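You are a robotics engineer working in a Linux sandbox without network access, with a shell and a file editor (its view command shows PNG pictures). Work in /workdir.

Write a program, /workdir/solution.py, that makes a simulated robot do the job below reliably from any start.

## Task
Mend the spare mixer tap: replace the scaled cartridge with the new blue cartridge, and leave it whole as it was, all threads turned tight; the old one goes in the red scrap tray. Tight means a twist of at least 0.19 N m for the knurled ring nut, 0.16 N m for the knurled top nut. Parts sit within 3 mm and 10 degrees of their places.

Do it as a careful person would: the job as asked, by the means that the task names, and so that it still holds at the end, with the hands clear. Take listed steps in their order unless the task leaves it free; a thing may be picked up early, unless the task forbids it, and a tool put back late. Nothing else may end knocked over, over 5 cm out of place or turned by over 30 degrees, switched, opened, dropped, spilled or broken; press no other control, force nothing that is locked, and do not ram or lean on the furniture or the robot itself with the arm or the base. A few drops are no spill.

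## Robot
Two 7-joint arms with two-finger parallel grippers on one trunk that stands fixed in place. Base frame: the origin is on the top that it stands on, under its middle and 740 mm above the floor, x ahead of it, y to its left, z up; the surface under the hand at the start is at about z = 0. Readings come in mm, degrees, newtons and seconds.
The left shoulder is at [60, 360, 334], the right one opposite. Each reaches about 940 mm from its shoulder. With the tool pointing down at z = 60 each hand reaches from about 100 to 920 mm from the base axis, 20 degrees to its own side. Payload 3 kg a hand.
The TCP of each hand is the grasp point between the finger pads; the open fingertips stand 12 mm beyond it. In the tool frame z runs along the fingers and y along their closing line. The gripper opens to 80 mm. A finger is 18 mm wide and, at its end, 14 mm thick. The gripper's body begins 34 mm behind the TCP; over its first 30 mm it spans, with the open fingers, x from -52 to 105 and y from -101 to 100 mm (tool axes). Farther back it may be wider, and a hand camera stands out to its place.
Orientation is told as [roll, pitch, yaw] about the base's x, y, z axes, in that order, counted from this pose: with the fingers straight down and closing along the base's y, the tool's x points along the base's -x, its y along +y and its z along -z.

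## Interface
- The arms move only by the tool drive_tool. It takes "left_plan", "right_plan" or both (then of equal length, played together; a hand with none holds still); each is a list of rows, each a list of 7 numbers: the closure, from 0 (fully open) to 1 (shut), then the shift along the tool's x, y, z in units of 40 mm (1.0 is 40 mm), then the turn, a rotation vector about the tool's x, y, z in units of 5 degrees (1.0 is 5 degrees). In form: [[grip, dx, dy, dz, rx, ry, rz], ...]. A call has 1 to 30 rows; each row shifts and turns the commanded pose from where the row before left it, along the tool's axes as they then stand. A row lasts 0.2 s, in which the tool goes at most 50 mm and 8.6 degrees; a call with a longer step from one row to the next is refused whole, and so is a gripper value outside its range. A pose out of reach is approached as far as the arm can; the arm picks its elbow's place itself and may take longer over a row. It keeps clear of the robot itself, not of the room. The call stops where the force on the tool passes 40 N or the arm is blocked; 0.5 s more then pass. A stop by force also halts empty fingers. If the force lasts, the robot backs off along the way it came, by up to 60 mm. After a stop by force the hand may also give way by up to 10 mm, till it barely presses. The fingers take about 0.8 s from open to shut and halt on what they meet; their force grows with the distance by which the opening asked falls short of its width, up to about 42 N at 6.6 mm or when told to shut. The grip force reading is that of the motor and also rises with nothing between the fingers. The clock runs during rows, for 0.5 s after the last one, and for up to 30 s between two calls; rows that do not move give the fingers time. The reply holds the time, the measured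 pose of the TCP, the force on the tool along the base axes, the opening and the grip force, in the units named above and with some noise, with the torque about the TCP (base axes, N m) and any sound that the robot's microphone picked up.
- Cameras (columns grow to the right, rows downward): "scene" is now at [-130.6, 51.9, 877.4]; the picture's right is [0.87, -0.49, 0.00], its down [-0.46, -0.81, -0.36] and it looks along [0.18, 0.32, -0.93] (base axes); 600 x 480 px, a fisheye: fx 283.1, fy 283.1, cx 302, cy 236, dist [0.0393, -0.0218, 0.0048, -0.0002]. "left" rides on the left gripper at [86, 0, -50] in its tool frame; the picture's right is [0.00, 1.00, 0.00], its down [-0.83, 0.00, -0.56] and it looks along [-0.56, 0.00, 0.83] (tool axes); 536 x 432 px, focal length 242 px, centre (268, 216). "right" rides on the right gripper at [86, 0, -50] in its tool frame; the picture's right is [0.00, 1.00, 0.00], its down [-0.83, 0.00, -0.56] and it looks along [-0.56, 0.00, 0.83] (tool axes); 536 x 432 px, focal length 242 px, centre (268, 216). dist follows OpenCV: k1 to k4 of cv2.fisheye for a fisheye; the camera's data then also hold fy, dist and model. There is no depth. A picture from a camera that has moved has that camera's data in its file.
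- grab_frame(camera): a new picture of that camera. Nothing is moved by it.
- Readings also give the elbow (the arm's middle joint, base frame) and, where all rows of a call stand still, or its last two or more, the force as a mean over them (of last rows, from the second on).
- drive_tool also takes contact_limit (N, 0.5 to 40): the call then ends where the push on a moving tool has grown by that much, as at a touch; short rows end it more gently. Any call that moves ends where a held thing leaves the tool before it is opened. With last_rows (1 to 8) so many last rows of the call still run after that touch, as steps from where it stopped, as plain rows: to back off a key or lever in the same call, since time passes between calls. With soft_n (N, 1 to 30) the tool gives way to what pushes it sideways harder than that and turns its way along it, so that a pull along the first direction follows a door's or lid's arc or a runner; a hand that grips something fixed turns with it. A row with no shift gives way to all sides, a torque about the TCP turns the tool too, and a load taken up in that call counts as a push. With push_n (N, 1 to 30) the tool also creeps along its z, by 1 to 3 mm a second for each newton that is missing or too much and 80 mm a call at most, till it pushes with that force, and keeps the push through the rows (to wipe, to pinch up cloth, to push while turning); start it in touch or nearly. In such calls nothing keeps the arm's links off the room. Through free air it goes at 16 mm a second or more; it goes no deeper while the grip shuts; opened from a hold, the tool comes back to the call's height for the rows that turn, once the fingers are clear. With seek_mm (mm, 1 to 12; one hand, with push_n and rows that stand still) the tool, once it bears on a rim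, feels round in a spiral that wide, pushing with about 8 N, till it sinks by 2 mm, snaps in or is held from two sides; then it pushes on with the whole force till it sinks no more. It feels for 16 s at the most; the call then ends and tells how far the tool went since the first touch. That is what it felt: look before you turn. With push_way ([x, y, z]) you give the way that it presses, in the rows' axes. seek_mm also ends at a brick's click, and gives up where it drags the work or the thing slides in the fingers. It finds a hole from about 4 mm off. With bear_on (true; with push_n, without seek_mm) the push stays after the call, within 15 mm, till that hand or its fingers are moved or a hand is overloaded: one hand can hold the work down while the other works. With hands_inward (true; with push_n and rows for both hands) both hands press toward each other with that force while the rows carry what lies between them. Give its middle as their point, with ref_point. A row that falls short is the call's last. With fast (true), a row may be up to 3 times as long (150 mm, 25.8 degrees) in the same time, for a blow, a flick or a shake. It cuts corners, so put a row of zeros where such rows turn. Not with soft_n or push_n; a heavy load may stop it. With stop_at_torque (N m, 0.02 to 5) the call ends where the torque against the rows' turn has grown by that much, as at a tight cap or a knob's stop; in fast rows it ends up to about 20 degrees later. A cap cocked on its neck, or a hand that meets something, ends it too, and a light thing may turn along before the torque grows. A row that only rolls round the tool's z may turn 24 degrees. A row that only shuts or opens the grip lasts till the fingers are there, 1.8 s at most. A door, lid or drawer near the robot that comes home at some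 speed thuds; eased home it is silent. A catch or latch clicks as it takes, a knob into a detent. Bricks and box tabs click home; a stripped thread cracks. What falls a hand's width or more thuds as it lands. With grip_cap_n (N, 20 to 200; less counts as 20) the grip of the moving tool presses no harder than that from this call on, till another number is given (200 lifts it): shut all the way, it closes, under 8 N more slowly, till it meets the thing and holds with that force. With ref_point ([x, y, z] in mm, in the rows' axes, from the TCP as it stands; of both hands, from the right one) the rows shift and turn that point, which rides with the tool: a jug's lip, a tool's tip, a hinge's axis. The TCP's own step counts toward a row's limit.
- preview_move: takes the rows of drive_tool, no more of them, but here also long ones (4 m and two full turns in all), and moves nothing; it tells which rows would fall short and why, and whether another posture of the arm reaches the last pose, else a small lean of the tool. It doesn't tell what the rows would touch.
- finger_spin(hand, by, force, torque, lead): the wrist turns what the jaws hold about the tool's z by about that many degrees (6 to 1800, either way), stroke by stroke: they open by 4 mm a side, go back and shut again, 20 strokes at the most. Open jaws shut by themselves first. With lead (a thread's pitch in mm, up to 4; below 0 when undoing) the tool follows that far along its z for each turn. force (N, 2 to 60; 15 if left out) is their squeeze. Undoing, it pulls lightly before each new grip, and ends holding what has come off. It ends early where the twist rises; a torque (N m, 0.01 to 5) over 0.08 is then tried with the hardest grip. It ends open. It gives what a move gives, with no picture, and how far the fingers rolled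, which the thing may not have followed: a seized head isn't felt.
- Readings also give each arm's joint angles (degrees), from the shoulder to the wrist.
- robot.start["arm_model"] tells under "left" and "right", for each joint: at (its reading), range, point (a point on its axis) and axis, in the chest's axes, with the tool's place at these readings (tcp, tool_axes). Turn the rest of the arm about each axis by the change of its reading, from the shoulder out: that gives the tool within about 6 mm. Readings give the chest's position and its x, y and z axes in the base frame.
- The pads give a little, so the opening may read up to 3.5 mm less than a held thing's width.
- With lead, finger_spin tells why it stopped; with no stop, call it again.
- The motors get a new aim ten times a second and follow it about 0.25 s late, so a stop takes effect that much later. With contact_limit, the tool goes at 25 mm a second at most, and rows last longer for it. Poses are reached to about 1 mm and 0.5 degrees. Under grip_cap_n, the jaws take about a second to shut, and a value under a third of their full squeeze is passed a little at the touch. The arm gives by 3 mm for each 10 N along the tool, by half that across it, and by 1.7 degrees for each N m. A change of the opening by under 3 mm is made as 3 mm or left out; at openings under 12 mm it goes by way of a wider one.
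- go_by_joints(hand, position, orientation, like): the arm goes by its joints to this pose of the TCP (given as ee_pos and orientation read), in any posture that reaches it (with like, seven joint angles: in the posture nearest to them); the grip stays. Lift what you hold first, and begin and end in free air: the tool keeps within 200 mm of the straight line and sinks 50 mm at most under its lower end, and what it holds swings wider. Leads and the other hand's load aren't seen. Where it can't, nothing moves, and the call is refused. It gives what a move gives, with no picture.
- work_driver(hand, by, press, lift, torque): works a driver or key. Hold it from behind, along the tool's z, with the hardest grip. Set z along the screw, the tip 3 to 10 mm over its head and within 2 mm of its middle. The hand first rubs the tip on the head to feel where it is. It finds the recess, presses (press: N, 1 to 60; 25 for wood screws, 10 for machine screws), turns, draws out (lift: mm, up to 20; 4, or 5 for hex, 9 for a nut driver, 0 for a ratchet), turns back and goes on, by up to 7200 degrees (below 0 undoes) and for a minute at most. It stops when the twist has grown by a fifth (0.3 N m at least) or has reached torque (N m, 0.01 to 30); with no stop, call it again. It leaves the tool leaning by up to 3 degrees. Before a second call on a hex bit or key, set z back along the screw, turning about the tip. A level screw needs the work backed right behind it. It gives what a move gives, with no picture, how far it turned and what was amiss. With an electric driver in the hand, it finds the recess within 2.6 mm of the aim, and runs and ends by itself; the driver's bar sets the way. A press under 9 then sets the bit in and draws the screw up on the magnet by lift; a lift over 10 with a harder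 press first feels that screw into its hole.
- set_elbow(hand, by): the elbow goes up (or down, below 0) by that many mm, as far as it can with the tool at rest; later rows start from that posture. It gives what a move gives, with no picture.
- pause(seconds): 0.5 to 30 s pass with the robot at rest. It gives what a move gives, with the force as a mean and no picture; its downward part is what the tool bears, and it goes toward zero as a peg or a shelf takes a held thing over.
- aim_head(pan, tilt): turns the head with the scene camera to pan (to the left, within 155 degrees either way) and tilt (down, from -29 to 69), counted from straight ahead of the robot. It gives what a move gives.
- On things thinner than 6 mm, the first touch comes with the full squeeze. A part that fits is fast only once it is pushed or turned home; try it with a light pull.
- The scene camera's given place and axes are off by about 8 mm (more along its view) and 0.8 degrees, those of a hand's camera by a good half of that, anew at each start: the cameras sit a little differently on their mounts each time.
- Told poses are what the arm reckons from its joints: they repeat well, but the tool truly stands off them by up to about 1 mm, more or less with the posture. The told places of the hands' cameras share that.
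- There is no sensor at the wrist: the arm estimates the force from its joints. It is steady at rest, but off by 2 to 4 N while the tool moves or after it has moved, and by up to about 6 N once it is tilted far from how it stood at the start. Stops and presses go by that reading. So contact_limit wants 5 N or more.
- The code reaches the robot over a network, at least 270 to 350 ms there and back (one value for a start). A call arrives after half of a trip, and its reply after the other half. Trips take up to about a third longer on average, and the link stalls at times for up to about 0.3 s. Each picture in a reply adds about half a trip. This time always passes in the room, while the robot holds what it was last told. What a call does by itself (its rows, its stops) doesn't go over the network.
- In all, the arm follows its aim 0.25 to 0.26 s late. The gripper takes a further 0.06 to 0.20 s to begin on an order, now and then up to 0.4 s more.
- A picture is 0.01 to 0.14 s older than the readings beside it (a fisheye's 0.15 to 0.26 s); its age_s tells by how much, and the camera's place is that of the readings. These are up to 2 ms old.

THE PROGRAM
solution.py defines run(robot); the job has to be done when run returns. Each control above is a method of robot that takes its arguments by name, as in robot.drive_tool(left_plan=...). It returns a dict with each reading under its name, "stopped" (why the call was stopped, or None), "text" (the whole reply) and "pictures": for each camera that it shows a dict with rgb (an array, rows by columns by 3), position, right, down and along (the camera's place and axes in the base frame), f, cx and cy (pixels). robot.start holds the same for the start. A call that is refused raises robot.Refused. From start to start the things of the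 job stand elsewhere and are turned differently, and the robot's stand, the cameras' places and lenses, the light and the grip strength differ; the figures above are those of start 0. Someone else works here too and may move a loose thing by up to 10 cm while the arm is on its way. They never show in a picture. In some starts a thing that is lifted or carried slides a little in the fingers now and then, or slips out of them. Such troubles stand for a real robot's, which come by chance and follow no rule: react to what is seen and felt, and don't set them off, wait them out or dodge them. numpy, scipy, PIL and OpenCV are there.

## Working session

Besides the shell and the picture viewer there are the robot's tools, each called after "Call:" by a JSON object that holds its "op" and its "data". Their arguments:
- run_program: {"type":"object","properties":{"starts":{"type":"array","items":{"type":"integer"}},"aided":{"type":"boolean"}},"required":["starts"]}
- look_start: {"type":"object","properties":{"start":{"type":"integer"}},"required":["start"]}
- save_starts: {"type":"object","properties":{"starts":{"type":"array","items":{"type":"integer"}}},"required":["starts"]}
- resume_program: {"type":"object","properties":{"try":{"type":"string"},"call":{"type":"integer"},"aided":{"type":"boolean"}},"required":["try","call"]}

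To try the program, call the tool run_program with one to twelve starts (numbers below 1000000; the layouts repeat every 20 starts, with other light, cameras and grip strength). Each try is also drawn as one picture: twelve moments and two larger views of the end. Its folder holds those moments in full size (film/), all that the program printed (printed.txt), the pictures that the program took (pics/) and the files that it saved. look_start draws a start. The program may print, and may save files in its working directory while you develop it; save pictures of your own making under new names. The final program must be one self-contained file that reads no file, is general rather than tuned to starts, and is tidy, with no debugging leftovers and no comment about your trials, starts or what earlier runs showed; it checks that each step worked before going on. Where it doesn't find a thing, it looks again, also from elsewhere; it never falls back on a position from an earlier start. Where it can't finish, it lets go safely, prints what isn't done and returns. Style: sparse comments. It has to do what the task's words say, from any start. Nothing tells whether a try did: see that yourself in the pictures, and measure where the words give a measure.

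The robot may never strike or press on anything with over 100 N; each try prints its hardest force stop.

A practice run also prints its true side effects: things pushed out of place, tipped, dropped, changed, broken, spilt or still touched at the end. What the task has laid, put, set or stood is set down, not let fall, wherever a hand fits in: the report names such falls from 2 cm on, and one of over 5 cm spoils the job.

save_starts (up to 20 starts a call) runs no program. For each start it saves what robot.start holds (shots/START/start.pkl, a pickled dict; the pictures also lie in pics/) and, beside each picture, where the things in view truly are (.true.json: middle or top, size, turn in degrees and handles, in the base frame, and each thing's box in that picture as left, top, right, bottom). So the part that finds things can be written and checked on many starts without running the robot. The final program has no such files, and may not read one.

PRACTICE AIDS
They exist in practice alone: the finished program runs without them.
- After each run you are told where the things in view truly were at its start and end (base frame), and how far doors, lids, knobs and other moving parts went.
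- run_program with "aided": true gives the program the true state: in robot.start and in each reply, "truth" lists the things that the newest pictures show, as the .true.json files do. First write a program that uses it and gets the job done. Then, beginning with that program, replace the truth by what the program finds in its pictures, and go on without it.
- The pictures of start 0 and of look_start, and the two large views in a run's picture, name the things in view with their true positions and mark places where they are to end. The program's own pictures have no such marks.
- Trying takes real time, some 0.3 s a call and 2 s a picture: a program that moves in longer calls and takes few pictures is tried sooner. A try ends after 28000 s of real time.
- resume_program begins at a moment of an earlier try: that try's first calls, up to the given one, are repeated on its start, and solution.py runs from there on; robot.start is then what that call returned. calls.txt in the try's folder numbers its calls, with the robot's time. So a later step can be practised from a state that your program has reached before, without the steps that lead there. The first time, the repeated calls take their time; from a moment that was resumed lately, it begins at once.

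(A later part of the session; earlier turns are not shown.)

View /workdir/v/a.png

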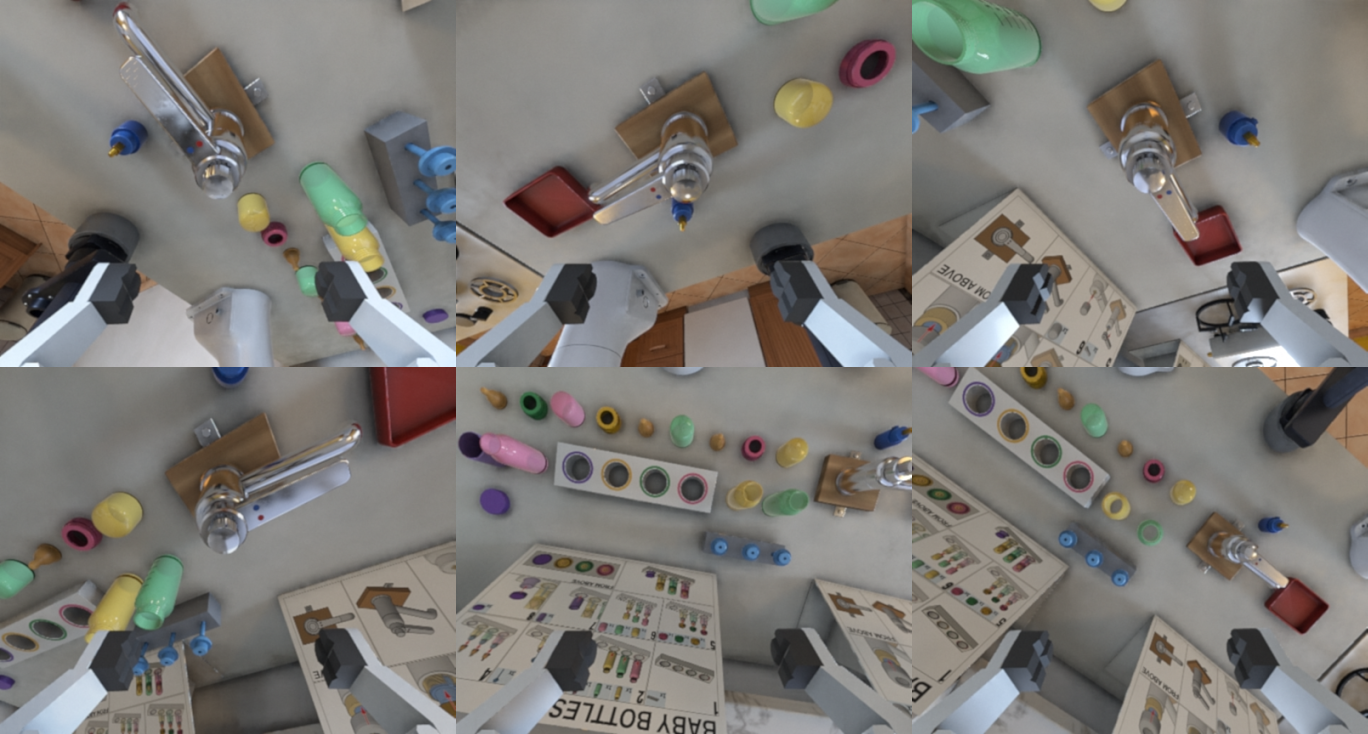

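```bash
cd /workdir && cp -r src old/src_c11a 2>/dev/null; ls; wc -l src/*; cat src/p3_find.py
```

```text
__pycache__
b.sh
ba.py
base.py
cov.pkl
cov_drop.pkl
drops.py
e1.py
e10.py
e11.py
e12.py
e13.py
e14.py
e15.py
e16.py
e17.py
e18.py
e19.py
e2.py
e3.py
e4.py
e5.py
e6.py
e7.py
e8.py
e9.py
ed.py
g1.pkl
g2.pkl
geo.npy
hm.py
jl.py
lg.py
men
mk.sh
mont.py
mounts.pkl
nts.py
off.py
old
pics
runs
shots
show.sh
sim.py
solution.py
src
start0
t1.py
t10.py
t11.py
t12.py
t13.py
t14.py
t15.py
t16.py
t17.py
t18.py
t19.py
t2.py
t20.py
t21.py
t22.py
t23.py
t24.py
t25.py
t26.py
t27.py
t28.py
t29.py
t3.py
t30.py
t31.py
t32.py
t33.py
t34.py
t35.py
t36.py
t37.py
t38.py
t39.py
t4.py
t40.py
t41.py
t42.py
t43.py
t44.py
t45.py
t46.py
t47.py
t48.py
t49.py
t5.py
t50.py
t51.py
t52.py
t6.py
t7.py
t8.py
t9.py
tab.py
v
     8 src/dev0.py
    38 src/dev1.py
    39 src/dev2.py
   299 src/p1_arm.py
    97 src/p2_view.py
   271 src/p3_find.py
   124 src/p4_bench.py
   108 src/p5_parts.py
  1042 src/p6_job.py
    38 src/x1.py
    38 src/x10.py
    32 src/x11.py
    24 src/x12.py
    21 src/x13.py
    25 src/x2.py
     9 src/x3.py
    10 src/x4.py
    51 src/x5.py
    42 src/x6.py
    34 src/x7.py
    35 src/x8.py
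    38 src/x9.py
  2423 total


def ramp(value, low, high):
    return np.clip((value - low) / (high - low), 0, 1)


def colour(view, kind):
    """How much each pixel looks like the board's wood, the tray's red, brass or the cartridge's blue."""
    red, green, blue = np.moveaxis(view.tint, 2, 0)
    if kind == "brass":
        return ramp(red - blue, 0.6, 0.9) * ramp(green - blue, 0.3, 0.5)
    if kind == "wood":
        return ramp(red - blue, 0.12, 0.28) * ramp(green, -0.12, -0.3) * ramp(red - green, 0.52, 0.4) * ramp(green - blue, 0.0, 0.08)
    if kind == "red":
        return ramp(red - green, 0.3, 0.55) * ramp(np.abs(blue - green), 0.3, 0.15) * ramp(green, -0.3, -0.6)
    return ramp(blue - red, 0.35, 0.8) * ramp(blue - green, 0.2, 0.42) * ramp(green, -0.15, -0.4)


def disc(radius):
    reach = int(np.ceil(radius))
    kernel = (np.hypot(*np.mgrid[-reach:reach + 1, -reach:reach + 1]) <= radius).astype(np.float32)
    return kernel / kernel.sum()


def spot(views, kind, z, radius, margin, near=None, within=1e9):
    """The place at height z where the views agree best on a patch of this colour and size, and its score."""
    cell = 4.0
    grid = np.moveaxis(np.mgrid[-90:620:cell, -480:760:cell], 0, -1)
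    points = np.dstack([grid, np.full(grid.shape[:2], z)])
    total, seen = np.zeros((2, *grid.shape[:2]), np.float32)
    for view in views:
        pixels = view.project(points)
        weight = view.sample(view.clear, pixels)
        total += weight * view.sample(colour(view, kind), pixels)
        seen += weight
    mean = total / (seen + 0.5)
    inner, outer = radius / cell, (radius + margin) / cell
    middle, both = (cv2.filter2D(mean, -1, disc(r)) for r in (inner, outer))
    score = middle - np.maximum(both * outer ** 2 - middle * inner ** 2, 0) / (outer ** 2 - inner ** 2)
    if near is not None:
        score[np.linalg.norm(grid - near[:2], axis=2) > within] = -1
    best = np.unravel_index(score.argmax(), score.shape)
    return at(grid[best], 0), float(score[best])


def box(x0, x1, y0, y1, z0, z1):
    return np.array([[x, y, z] for x in (x0, x1) for y in (y0, y1) for z in (z0, z1)], float)


def drum(radius, z0, z1, top=None, count=32):
    ring = np.array([heading(a) for a in np.arange(count) * 360 / count])
    return np.concatenate([ring * radius + Z * z0, ring * (top or radius) + Z * z1])


def placed(pieces, pose):
    """Pieces moved to a pose: x, y, z, yaw, and where given the tilts about x and y."""
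    turn = rot(np.r_[pose[4:6], 0, 0, 0][:3] * [1, 1, 0]) @ rot(Z * pose[3])
    return [piece @ turn.T + pose[:3] for piece in pieces]


def trace(view, pieces, spacing=2.5):
    """Samples on the outlines of convex pieces, of which the later ones hide the earlier."""
    pixels = view.project(np.concatenate(pieces))
    firsts = np.cumsum([0] + [len(piece) for piece in pieces])
    ends, shares, owners, hulls = [], [], [], []
    for index, (first, last) in enumerate(zip(firsts, firsts[1:])):
        hull = first + cv2.convexHull(pixels[first:last].astype(np.float32), returnPoints=False).ravel()
        hull = np.r_[hull, hull[0]]
        way = np.r_[0, np.cumsum(np.linalg.norm(np.diff(pixels[hull], axis=0), axis=1) + 1e-6)]
        along = np.interp(np.linspace(0, way[-1], int(min(way[-1] / spacing, 300)) + 4)[1:] - 1e-3, way, np.arange(len(way)))
        side = along.astype(int)
        ends.append(np.c_[hull[side], hull[side + 1]])
        shares.append(along - side)
        owners.append(np.full(len(side), index))
        hulls.append(pixels[hull[:-1]].astype(np.float32))
    ends, shares, owners = np.concatenate(ends), np.concatenate(shares)[:, None], np.concatenate(owners)
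    step = pixels[ends[:, 1]] - pixels[ends[:, 0]]
    where = pixels[ends[:, 0]] + step * shares
    normals = step[:, ::-1] * [1, -1] / (np.linalg.norm(step, axis=1, keepdims=True) + 1e-9)
    keep = (where > 4).all(1) & (where < view.size - 5).all(1)
    for index, hull in enumerate(hulls):
        for k in np.flatnonzero(keep & (owners < index)):
            keep[k] = cv2.pointPolygonTest(hull, where[k].tolist(), True) < -1.5
    return ends[keep], shares[keep], where[keep], normals[keep]


def edges(view, where, normals, reach, kind):
    """How far along each normal the nearest strong edge lies, and how well it is seen."""
    offsets = np.arange(-reach - 3, reach + 3.1, 0.5)
    lines = where[:, None] + normals[:, None] * offsets[:, None]
    across = normals[:, None, ::-1] * [1, -1]
    profile = sum(view.sample(view.rgb, lines + across * k) for k in (-1, 0, 1)) / 3
    slope = ndimage.gaussian_filter1d(profile, 1.5, axis=1, order=1) * 2
    strength = np.linalg.norm(slope, axis=2)
    trust = ramp(strength, 2, 14) * (0.7 + 0.3 * ramp(strength, 10, 60))
    if kind == "pad":
        trust = ramp(slope.mean(2), 2.5, 10) * ramp(np.roll(profile.mean(2), 5, 1), 140, 100)
        trust *= normals[:, :1] * np.sign(where[:, :1] - view.centre[0]) > -0.3
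    else:
        trust *= view.sample(view.clear, lines) > 0.99
    if kind in ("wood", "red", "blue"):
        like = view.sample(colour(view, kind), lines)
        trust *= ramp(np.roll(like, 5, 1) - np.roll(like, -5, 1), 0.1, 0.6)
    peak = (strength >= np.roll(strength, 1, 1)) & (strength > np.roll(strength, -1, 1)) & (np.abs(offsets) <= reach)
    best = (trust * peak * np.exp(-0.6 * (offsets / reach) ** 2))[:, 1:-1].argmax(1) + 1
    row = np.arange(len(best))
    before, middle, after = (strength[row, best + k] for k in (-1, 0, 1))
    shift = 0.25 * (after - before) / np.maximum(2 * middle - before - after, 1e-6)
    return offsets[best] + np.clip(shift, -0.5, 0.5), (trust * peak)[row, best]


def fit(jobs, start, doubt, reaches=(8, 5, 3, 2)):
    """Adjust values, each within its doubt, till the jobs' shapes lie on edges; a job is (view, shape, kind).

    Gives the values and the share of the outlines that found an edge."""
    start, doubt = np.array(start, float), np.array(doubt, float)
    free, values, share = np.flatnonzero(doubt), start.copy(), 0.0
    for reach in reaches:
        marks = []
        for view, shape, kind in jobs:
            ends, shares, where, normals = trace(view, shape(values, view))
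            if len(where):
                offsets, trust = edges(view, where, normals, reach, kind)
                marks.append((view, shape, ends, shares, where + normals * offsets[:, None], normals, trust))
        if not marks:
            break
        trust = np.concatenate([mark[-1] for mark in marks])

        def misses(guess):
            parts = []
            for view, shape, ends, shares, targets, normals, _ in marks:
                corners = np.concatenate(shape(guess, view))
                points = corners[ends[:, 0]] * (1 - shares) + corners[ends[:, 1]] * shares
                parts.append(((view.project(points) - targets) * normals).sum(1))
            return np.concatenate(parts)

        miss = misses(values)
        J = np.array([misses(values + np.eye(len(values))[k] * doubt[k] * 0.01) - miss for k in free]).T / 0.01
        change, away = np.zeros(len(free)), ((values - start)[free] / doubt[free])
        for width in np.array([1.0, 0.6, 0.4, 0.3, 0.25, 0.25]) * reach:
            weight = 0.3 * trust / (1 + ((miss + J @ change) / width) ** 2) ** 2
            change = -np.linalg.solve(J.T @ (J * weight[:, None]) + np.eye(len(free)), J.T @ (weight * miss) + away)
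        values[free] += change * doubt[free]
        share = float(np.mean(trust * (np.abs(misses(values)) < 1.2)))
    return values, share


BOARD = [box(-54.6, 73.6, -49.7, 49.7, 0, 16.9)]
BAR = np.array([[x, side * y, z] for x, y in ((20, 11), (93, 8.7), (97.3, 4.7)) for side in (-1, 1) for z in (10,)], float)
TRAY = [np.concatenate([drum(9, 0, 25, count=12) + [x, y, 0] for x in (-48.5, 48.5) for y in (-38.5, 38.5)])]
MOUNT_DOUBT = [2.6, 2.6, 6.0, 0.35, 0.35, 0.35]


def pads(view):
    """The two faces of each finger pad that the camera sees."""
    faces = []
    for side in (-1, 1):
        inner = view.opening / 2 + 2
        faces += [box(-8.55, 8.55, side * inner, side * (inner + 6.15), -4.8, -4.8),
                  box(8.55, 8.55, side * inner, side * (inner + 7.35), -4.8, 10.5)]
    return [face @ view.tool.T + view.tcp for face in faces]


def locate(views, pieces, kind, starts, doubt, reaches=(8, 5, 3, 2)):
    """The best of the poses that the pieces settle in from these starts, and its share of edges."""
    jobs = [(view, lambda pose, _: placed(pieces, pose), kind) for view in views]
    return max((fit(jobs, start, doubt, reaches) for start in starts), key=lambda result: result[1])


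def calibrate(arm, views):
    """Correct a camera's mount by the dark finger pads, which stay in place from picture to picture."""
    def shape(mount, view):
        arm.mount = mount
        return pads(view)

    views = [view for view in views if view.arm is arm]
    view, grey = views[-1], np.mean([view.rgb.mean(2) for view in views], axis=0)
    faces = shape(np.zeros(6), view)
    ends, shares, where, normals = trace(view, faces, 4)
    outer = normals[:, 0] * np.sign(where[:, 0] - view.centre[0]) > -0.3
    corners = np.concatenate(faces)
    points = (corners[ends[:, 0]] * (1 - shares) + corners[ends[:, 1]] * shares)[outer]
    shifts = np.mgrid[-16:16.1:1.3, -16:16.1:1.3, -27:27.1:3].reshape(3, -1).T
    pixels = view.project(points - (shifts @ view.told[1].T)[:, None])
    inside, outside = (view.sample(grey, pixels + normals[outer] * k) for k in (-3, 3))
    score = (ramp(outside - inside, 5, 50) * ramp(inside, 140, 100)).mean(1)
    jobs = [(view, shape, "pad") for view in views[-3:]]
    fits = [fit(jobs, np.r_[shifts[k], 0, 0, 0], MOUNT_DOUBT, (6, 4, 2)) for k in np.argsort(-score)[:6]]
    arm.mount = max(fits, key=lambda result: result[1])[0]


def refine(arms, views, tap):
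    """Fit the pose of the tap's board and the cameras' mounts together."""
    def mounted(shape):
        def inner(values, view):
            view.arm.mount = values[4:].reshape(-1, 6)[arms.index(view.arm)]
            return shape(values, view)
        return inner

    jobs = [(view, mounted(lambda pose, _: placed(BOARD, pose[:4])), "wood") for view in views]
    for arm in arms:
        jobs += [(view, mounted(lambda _, view: pads(view)), "pad") for view in views if view.arm is arm][-4:]
    start = np.concatenate([tap] + [arm.mount for arm in arms])
    values, _ = fit(jobs, start, [8, 8, 0.3, 5] + MOUNT_DOUBT * len(arms), (6, 4, 2.5, 2))
    for arm, mount in zip(arms, values[4:].reshape(-1, 6)):
        arm.mount = mount
    return values[:4]


def find_tap(views, rough):
    """The pose of the tap's board, its x along the spout, or None."""
    starts = [np.r_[(rough - heading(yaw) * 9.5)[:2], 0, yaw] for yaw in range(0, 180, 20)]
    pose, share = locate(views, BOARD, "wood", starts, [15, 15, 0, 20], (16, 10, 6, 3))
    other = np.r_[pose[:3] + heading(pose[3]) * 19, pose[3] + 180]
    bars = [locate(views, [BAR + Z * 117], None, [start], [1.5, 1.5, 1.5, 5], (5, 3, 2))[1] for start in (pose, other)]
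    if share < 0.2 or max(bars) < 0.35:
        return None
    return (pose, other)[int(np.argmax(bars))]


def lug_angle(views, pose):
    """The bearing of the lug that stands out from the top of a cartridge's body."""
    angles = np.arange(0, 360, 2)
    ring = np.array([heading(angle) for angle in angles])
    total, seen = np.zeros((2, len(angles)))
    for view in views:
        blue = view.tint[..., 2] - view.tint[..., 0] - 0.3 * view.tint[..., 1]
        hull = cv2.convexHull(view.project(placed(CARTRIDGE, pose)[0]).astype(np.float32))
        lug, beyond = (view.project(pose[:3] + ring * radius + Z * 31) for radius in (19.6, 25))
        body = np.median(view.sample(blue, view.project(pose[:3] + ring * 15 + Z * 33)))
        outside = np.array([-cv2.pointPolygonTest(hull, pixel.tolist(), True) for pixel in lug])
        weight = ramp(outside, 0.6, 1.8) * (view.sample(view.clear, beyond) > 0.99)
        ground = view.sample(blue, beyond)
        total += weight * np.clip((view.sample(blue, lug) - ground) / np.maximum(body - ground, 0.4), 0, 1)
        seen += weight
    bump = ndimage.gaussian_filter1d((total + 0.05) / (seen + 0.25), 3, mode="wrap")
    return float(angles[bump.argmax()])


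def likeness(views, flats, centre, reach, yaws=(0,)):
    """A grid round a place, and for each yaw how well the views show these level outlines about each of its points."""
    span = int(np.abs(np.concatenate(flats)[:, :2]).max()) + 10
    grid = np.moveaxis(np.mgrid[-reach - span:reach + span + 1, -reach - span:reach + span + 1], 0, -1) + centre[:2]
    spokes = np.add.outer(np.arange(span, -span - 1, -1), 1j * np.arange(span, -span - 1, -1))
    total, seen = np.zeros((2, len(yaws), 2 * reach + 1, 2 * reach + 1))
    for flat in flats:
        z, slants, clears = flat[:, 2].mean(), 0.0, 0.0
        for view in views:
            pixels = view.project(np.dstack([grid, np.full(grid.shape[:2], z + centre[2])]))
            clear = cv2.erode(view.sample(view.clear, pixels), np.ones((5, 5))) > 0.99
            dx, dy = np.gradient(cv2.GaussianBlur(view.sample(view.log, pixels), (0, 0), 0.7), axis=(0, 1))
            slant = ((dx + 1j * dy) ** 2).mean(2)
            slants, clears = slants + clear * slant / (np.abs(slant) + 0.001), clears + clear
        hull = cv2.convexHull(flat[:, :2].round(1).astype(np.float32))[:, 0] @ [1, 1j]
        for k, yaw in enumerate(yaws):
            corners = hull * np.exp(1j * np.radians(yaw))
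            normals = np.exp(-1j * np.angle(-1j * (np.roll(corners, -1) - corners)))
            beyond = ((spokes[..., None] - corners) * normals).real
            line = np.exp(-beyond.max(2) ** 2)
            line *= (1 if z > 1 else 0.5) / line.sum()
            total[k] += fftconvolve(slants, line * normals[beyond.argmax(2)] ** 2, "valid").real
            seen[k] += fftconvolve(clears, line, "valid")
    return grid[span:-span, span:-span], total / (seen + 0.5)


def bar_angle(views, pose, angles):
    """The bearing of the lever's bar, and its share of edges."""
    starts = [np.r_[pose[:3], angle] for angle in angles]
    rough = locate(views, [BAR], None, starts, [0, 0, 0, 2], (5,))[0]
    pose, share = locate(views, [BAR], None, [rough], [0, 0, 2, 3], (5, 3, 2))
    return pose[3], share
```

```bash
cd /workdir && cat src/p2_view.py; cat off.py; cat sim.py
```

```text
class View:
    """A hand camera's picture, with the camera's place as told and the arm that holds its correction."""

    PLACE, AXES = np.array([86.2, 0.0, -50.9]), rot(Y * -34) @ rot(Z * 90)

    def __init__(self, picture, arm):
        self.arm, self.opening = arm, arm.opening
        self.rgb = np.asarray(picture["rgb"])
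        axes = np.array([picture["right"], picture["down"], picture["along"]], float).T
        self.told = np.array(picture["position"], float), Rotation.from_matrix(axes).as_matrix()
        self.f, self.centre = picture["f"], np.array([picture["cx"], picture["cy"]]) - 0.5
        self.tool = self.told[1] @ self.AXES.T
        self.tcp = self.told[0] - self.tool @ self.PLACE
        self.log = np.log(cv2.GaussianBlur(self.rgb.astype(np.float32), (0, 0), 0.7) + 10)
        self.size = np.array(self.rgb.shape[1::-1])
        self.cache = {}
        self.body = np.concatenate([a.outline() for a in arm.pair])

    @property
    def pose(self):
        place, axes = self.told
        return place + axes @ self.arm.mount[:3], axes @ rot(self.arm.mount[3:])

    def project(self, points):
        place, axes = self.pose
        local = (np.asarray(points, float) - place) @ axes
        return self.centre + self.f * local[..., :2] / np.maximum(local[..., 2:], 1e-3)

    def rays(self, pixels):
        flat = (np.asarray(pixels, float) - self.centre) / self.f
        return np.concatenate([flat, np.ones_like(flat[..., :1])], -1) @ self.pose[1].T

    def on_level(self, pixels, z):
        place, rays = self.pose[0], self.rays(pixels)
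        return place + rays * ((z - place[2]) / np.minimum(rays[..., 2:], -1e-3))

    def sample(self, image, pixels, outside=0.0):
        pixels = np.asarray(pixels, np.float32)
        flat = np.clip(pixels.reshape(-1, 2), -9, 9999)
        count = len(flat)
        grid = np.resize(flat, (count // 1000 + 1, 1000, 2))
        values = cv2.remap(image.astype(np.float32, copy=False), grid, None, cv2.INTER_LINEAR, borderValue=(outside,) * 3)
        return values.reshape(-1, *image.shape[2:])[:count].reshape(*pixels.shape[:-1], *image.shape[2:])

    @property
    def clear(self):
        """Pixels that the fingers do not hide."""
        if "clear" not in self.cache:
            mask = np.ones(self.rgb.shape[:2], np.uint8)
            for side in (-1, 1):
                corners = [[x, side * (self.opening / 2 + y), z] for x in (-12, 12)
                           for y, z in ((-3, 15), (16, 15), (-3, -14), (30, -22), (2, -45), (44, -45))]
                outline = cv2.convexHull(self.project(self.tcp + corners @ self.tool.T).astype(np.int32))
                cv2.fillConvexPoly(mask, outline, 0)
            self.cache["clear"] = mask > 0
        return self.cache["clear"]

    @property
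    def ground(self):
        """Where each pixel's ray meets the level of the bench."""
        return self.on_level(np.indices(self.size).T, 0.0)

    @property
    def smooth(self):
        if "smooth" not in self.cache:
            soft = cv2.GaussianBlur(self.log, (0, 0), 1.0)
            slope = np.hypot(cv2.Sobel(soft, cv2.CV_32F, 1, 0), cv2.Sobel(soft, cv2.CV_32F, 0, 1)).mean(2) / 8
            self.cache["smooth"] = slope < max(0.011, 3.2 * np.percentile(slope, 25))
        return self.cache["smooth"]

    @property
    def tint(self):
        """Log colours with the bench's grey taken as neutral."""
        if "tint" not in self.cache:
            plain = self.log[self.smooth & self.clear]
            plain = plain[np.ptp(plain, axis=1) < max(0.35, np.percentile(np.ptp(plain, axis=1), 20))]
            self.cache["tint"] = self.log - np.median(plain, axis=0)
        return self.cache["tint"]

    @property
    def bare(self):
        """Pixels that show the bare bench: large, smooth and grey."""
        if "bare" not in self.cache:
            ground = self.ground
            mask = self.smooth & self.clear & (np.ptp(self.tint, axis=2) < 0.2) & (np.abs(self.tint.mean(2)) < 0.6)
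            mask &= (ground[..., :2] > Bench.LOW - 50).all(2) & (ground[..., :2] < Bench.HIGH + 50).all(2)
            mask = mask.astype(np.uint8)
            depth = (self.body - self.pose[0]) @ self.pose[1][:, 2]
            for pixel, distance in zip(self.project(self.body), depth):
                if distance > 120 and np.abs(pixel).max() < 2000:
                    cv2.circle(mask, pixel.astype(int), int(75 * self.f / distance), 0, -1)
            mask = cv2.morphologyEx(mask, cv2.MORPH_OPEN, np.ones((3, 3), np.uint8))
            _, labels, stats, _ = cv2.connectedComponentsWithStats(mask, connectivity=4)
            self.cache["bare"] = (stats[:, 4] > 7000)[labels] & (mask > 0)
        return self.cache["bare"]
"""offline helpers"""
import pickle,glob,json,sys,time,os
import numpy as np,cv2
exec(''.join(open(f).read() for f in sorted(glob.glob('/workdir/src/p[0-9]*.py'))))
def loadpic(f):
    j=json.load(open(f[:-4]+'.json')); j['rgb']=cv2.imread(f)[...,::-1].copy(); return j
class Rb: pass
def arms_of(start,d):
    r=Rb(); r.start=dict(start); r.start['pictures']={s:loadpic(f'{d}/pics/000_{s}.png') for s in ('left','right')}
    A={s:Arm(r,s) for s in ('left','right')}
    for a in A.values(): a.pair=list(A.values())
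    return A
def survey(d):
    D=pickle.load(open(d+'/data.pkl','rb')); A=arms_of(D['start'],d); V=[]
    for s in D['shots']:
        [a.read(s['reply']) for a in A.values()]; v=View(s['pic'],A[s['side']]); v.tag=s['tag']; v.reply=s['reply']; V.append(v)
    return A,V,D['truth']
SURV=sorted(glob.glob('/workdir/runs/019_*')+glob.glob('/workdir/runs/020_*'))
def mont(ims,cols,sc=1,out='/workdir/v/a.png'):
    ims=[cv2.resize(np.ascontiguousarray(i),None,fx=sc,fy=sc,interpolation=cv2.INTER_AREA if sc<1 else cv2.INTER_CUBIC) for i in ims]
    h=max(i.shape[0] for i in ims);w=max(i.shape[1] for i in ims)
    M=np.zeros((-(-len(ims)//cols)*h,cols*w,3),np.uint8)
    for k,i in enumerate(ims): M[k//cols*h:k//cols*h+i.shape[0],k%cols*w:k%cols*w+i.shape[1]]=i
    cv2.imwrite(out,M[...,::-1])
def draw(v,pieces,sc=3,box_=None,col=(0,255,0),im=None,pad=25):
    e,s,w,n=trace(v,pieces,2)
    if im is None: im=cv2.resize(v.rgb,None,fx=sc,fy=sc,interpolation=cv2.INTER_CUBIC)
    for p in w: cv2.circle(im,tuple(np.round((p+0.5)*sc-0.5).astype(int)),1 if sc>3 else 0,col,-1)
    if box_ is None: return im
    c=(w.min(0)+w.max(0))/2 if len(w) else v.size/2
    return cv2.getRectSubPix(im,(box_[0]*sc,box_[1]*sc),tuple(map(float,c*sc)))
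import lg
def views_log(n):
    """-> arms, dict(index->View), D ; views carry .stack, .truth, .mount"""
    d,D=lg.load(n); A=arms_of(D['start'],d); V={}
    for i,e in enumerate(D['log']):
        r=e.get('reply')
        if not r: continue
        if 'left_ee_pos' in r:
            for a in A.values(): a.read(r)
        if 'pic' in e:
            p=dict(e['pic']); p['rgb']=cv2.imdecode(p['rgb'],1)
            v=View(p,A[e['kw']['camera']]); v.stack='/'.join(e['stack']); v.truth={t['name']:t for t in r.get('truth',[])}; v.mount=e['mount']; v.i=i
            V[i]=v; v.arm.mount=e['mount']
    return A,V,D
"""offline Mender built from a survey log (previews always pass)"""
from off import *
import off
off.note=lambda *a:None
def mender(n):
    A,V,D=views_log(n); V=[v for v in V.values() if 'survey' in v.stack]
    rb=A['left'].robot; rb.preview_move=lambda **k:{'text':''}
    m=Mender(rb); m.left,m.right=m.arms=[A['left'],A['right']]; m.worker=m.right
    it=iter(V); m.station=lambda *a,**k:(next(it),next(it)); m.park_left=lambda:None
    m.right.swing=lambda *a:None; m.right.look=lambda:next(it)
    m.survey(); m.right.sync(); return m,V,D
def col(H):
    im=cv2.applyColorMap(np.clip(H*255/300,0,255).astype(np.uint8),cv2.COLORMAP_TURBO)[...,::-1].copy(); im[H==0]=255
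    return im[::-1,::-1][:,20:-10]
if __name__=='__main__':
    ims=[]
    for n in sys.argv[1:]:
        t=time.time(); m,V,D=mender(n); t1=time.time(); m.share_out(); print(n,round(t1-t,1),round(time.time()-t1,1),{p.name:(np.round(v[0][:2]),v[1]) for p,v in m.places.items()})
        try:
            m.ring.lie(180); print('  tumble',m.free_place(m.right,m.ring,[0,-33,11,48]))
        except Failed as e: print(e)
        ims.append(col(m.bench.heights(1)))
    mont(ims,3,1.9)
```

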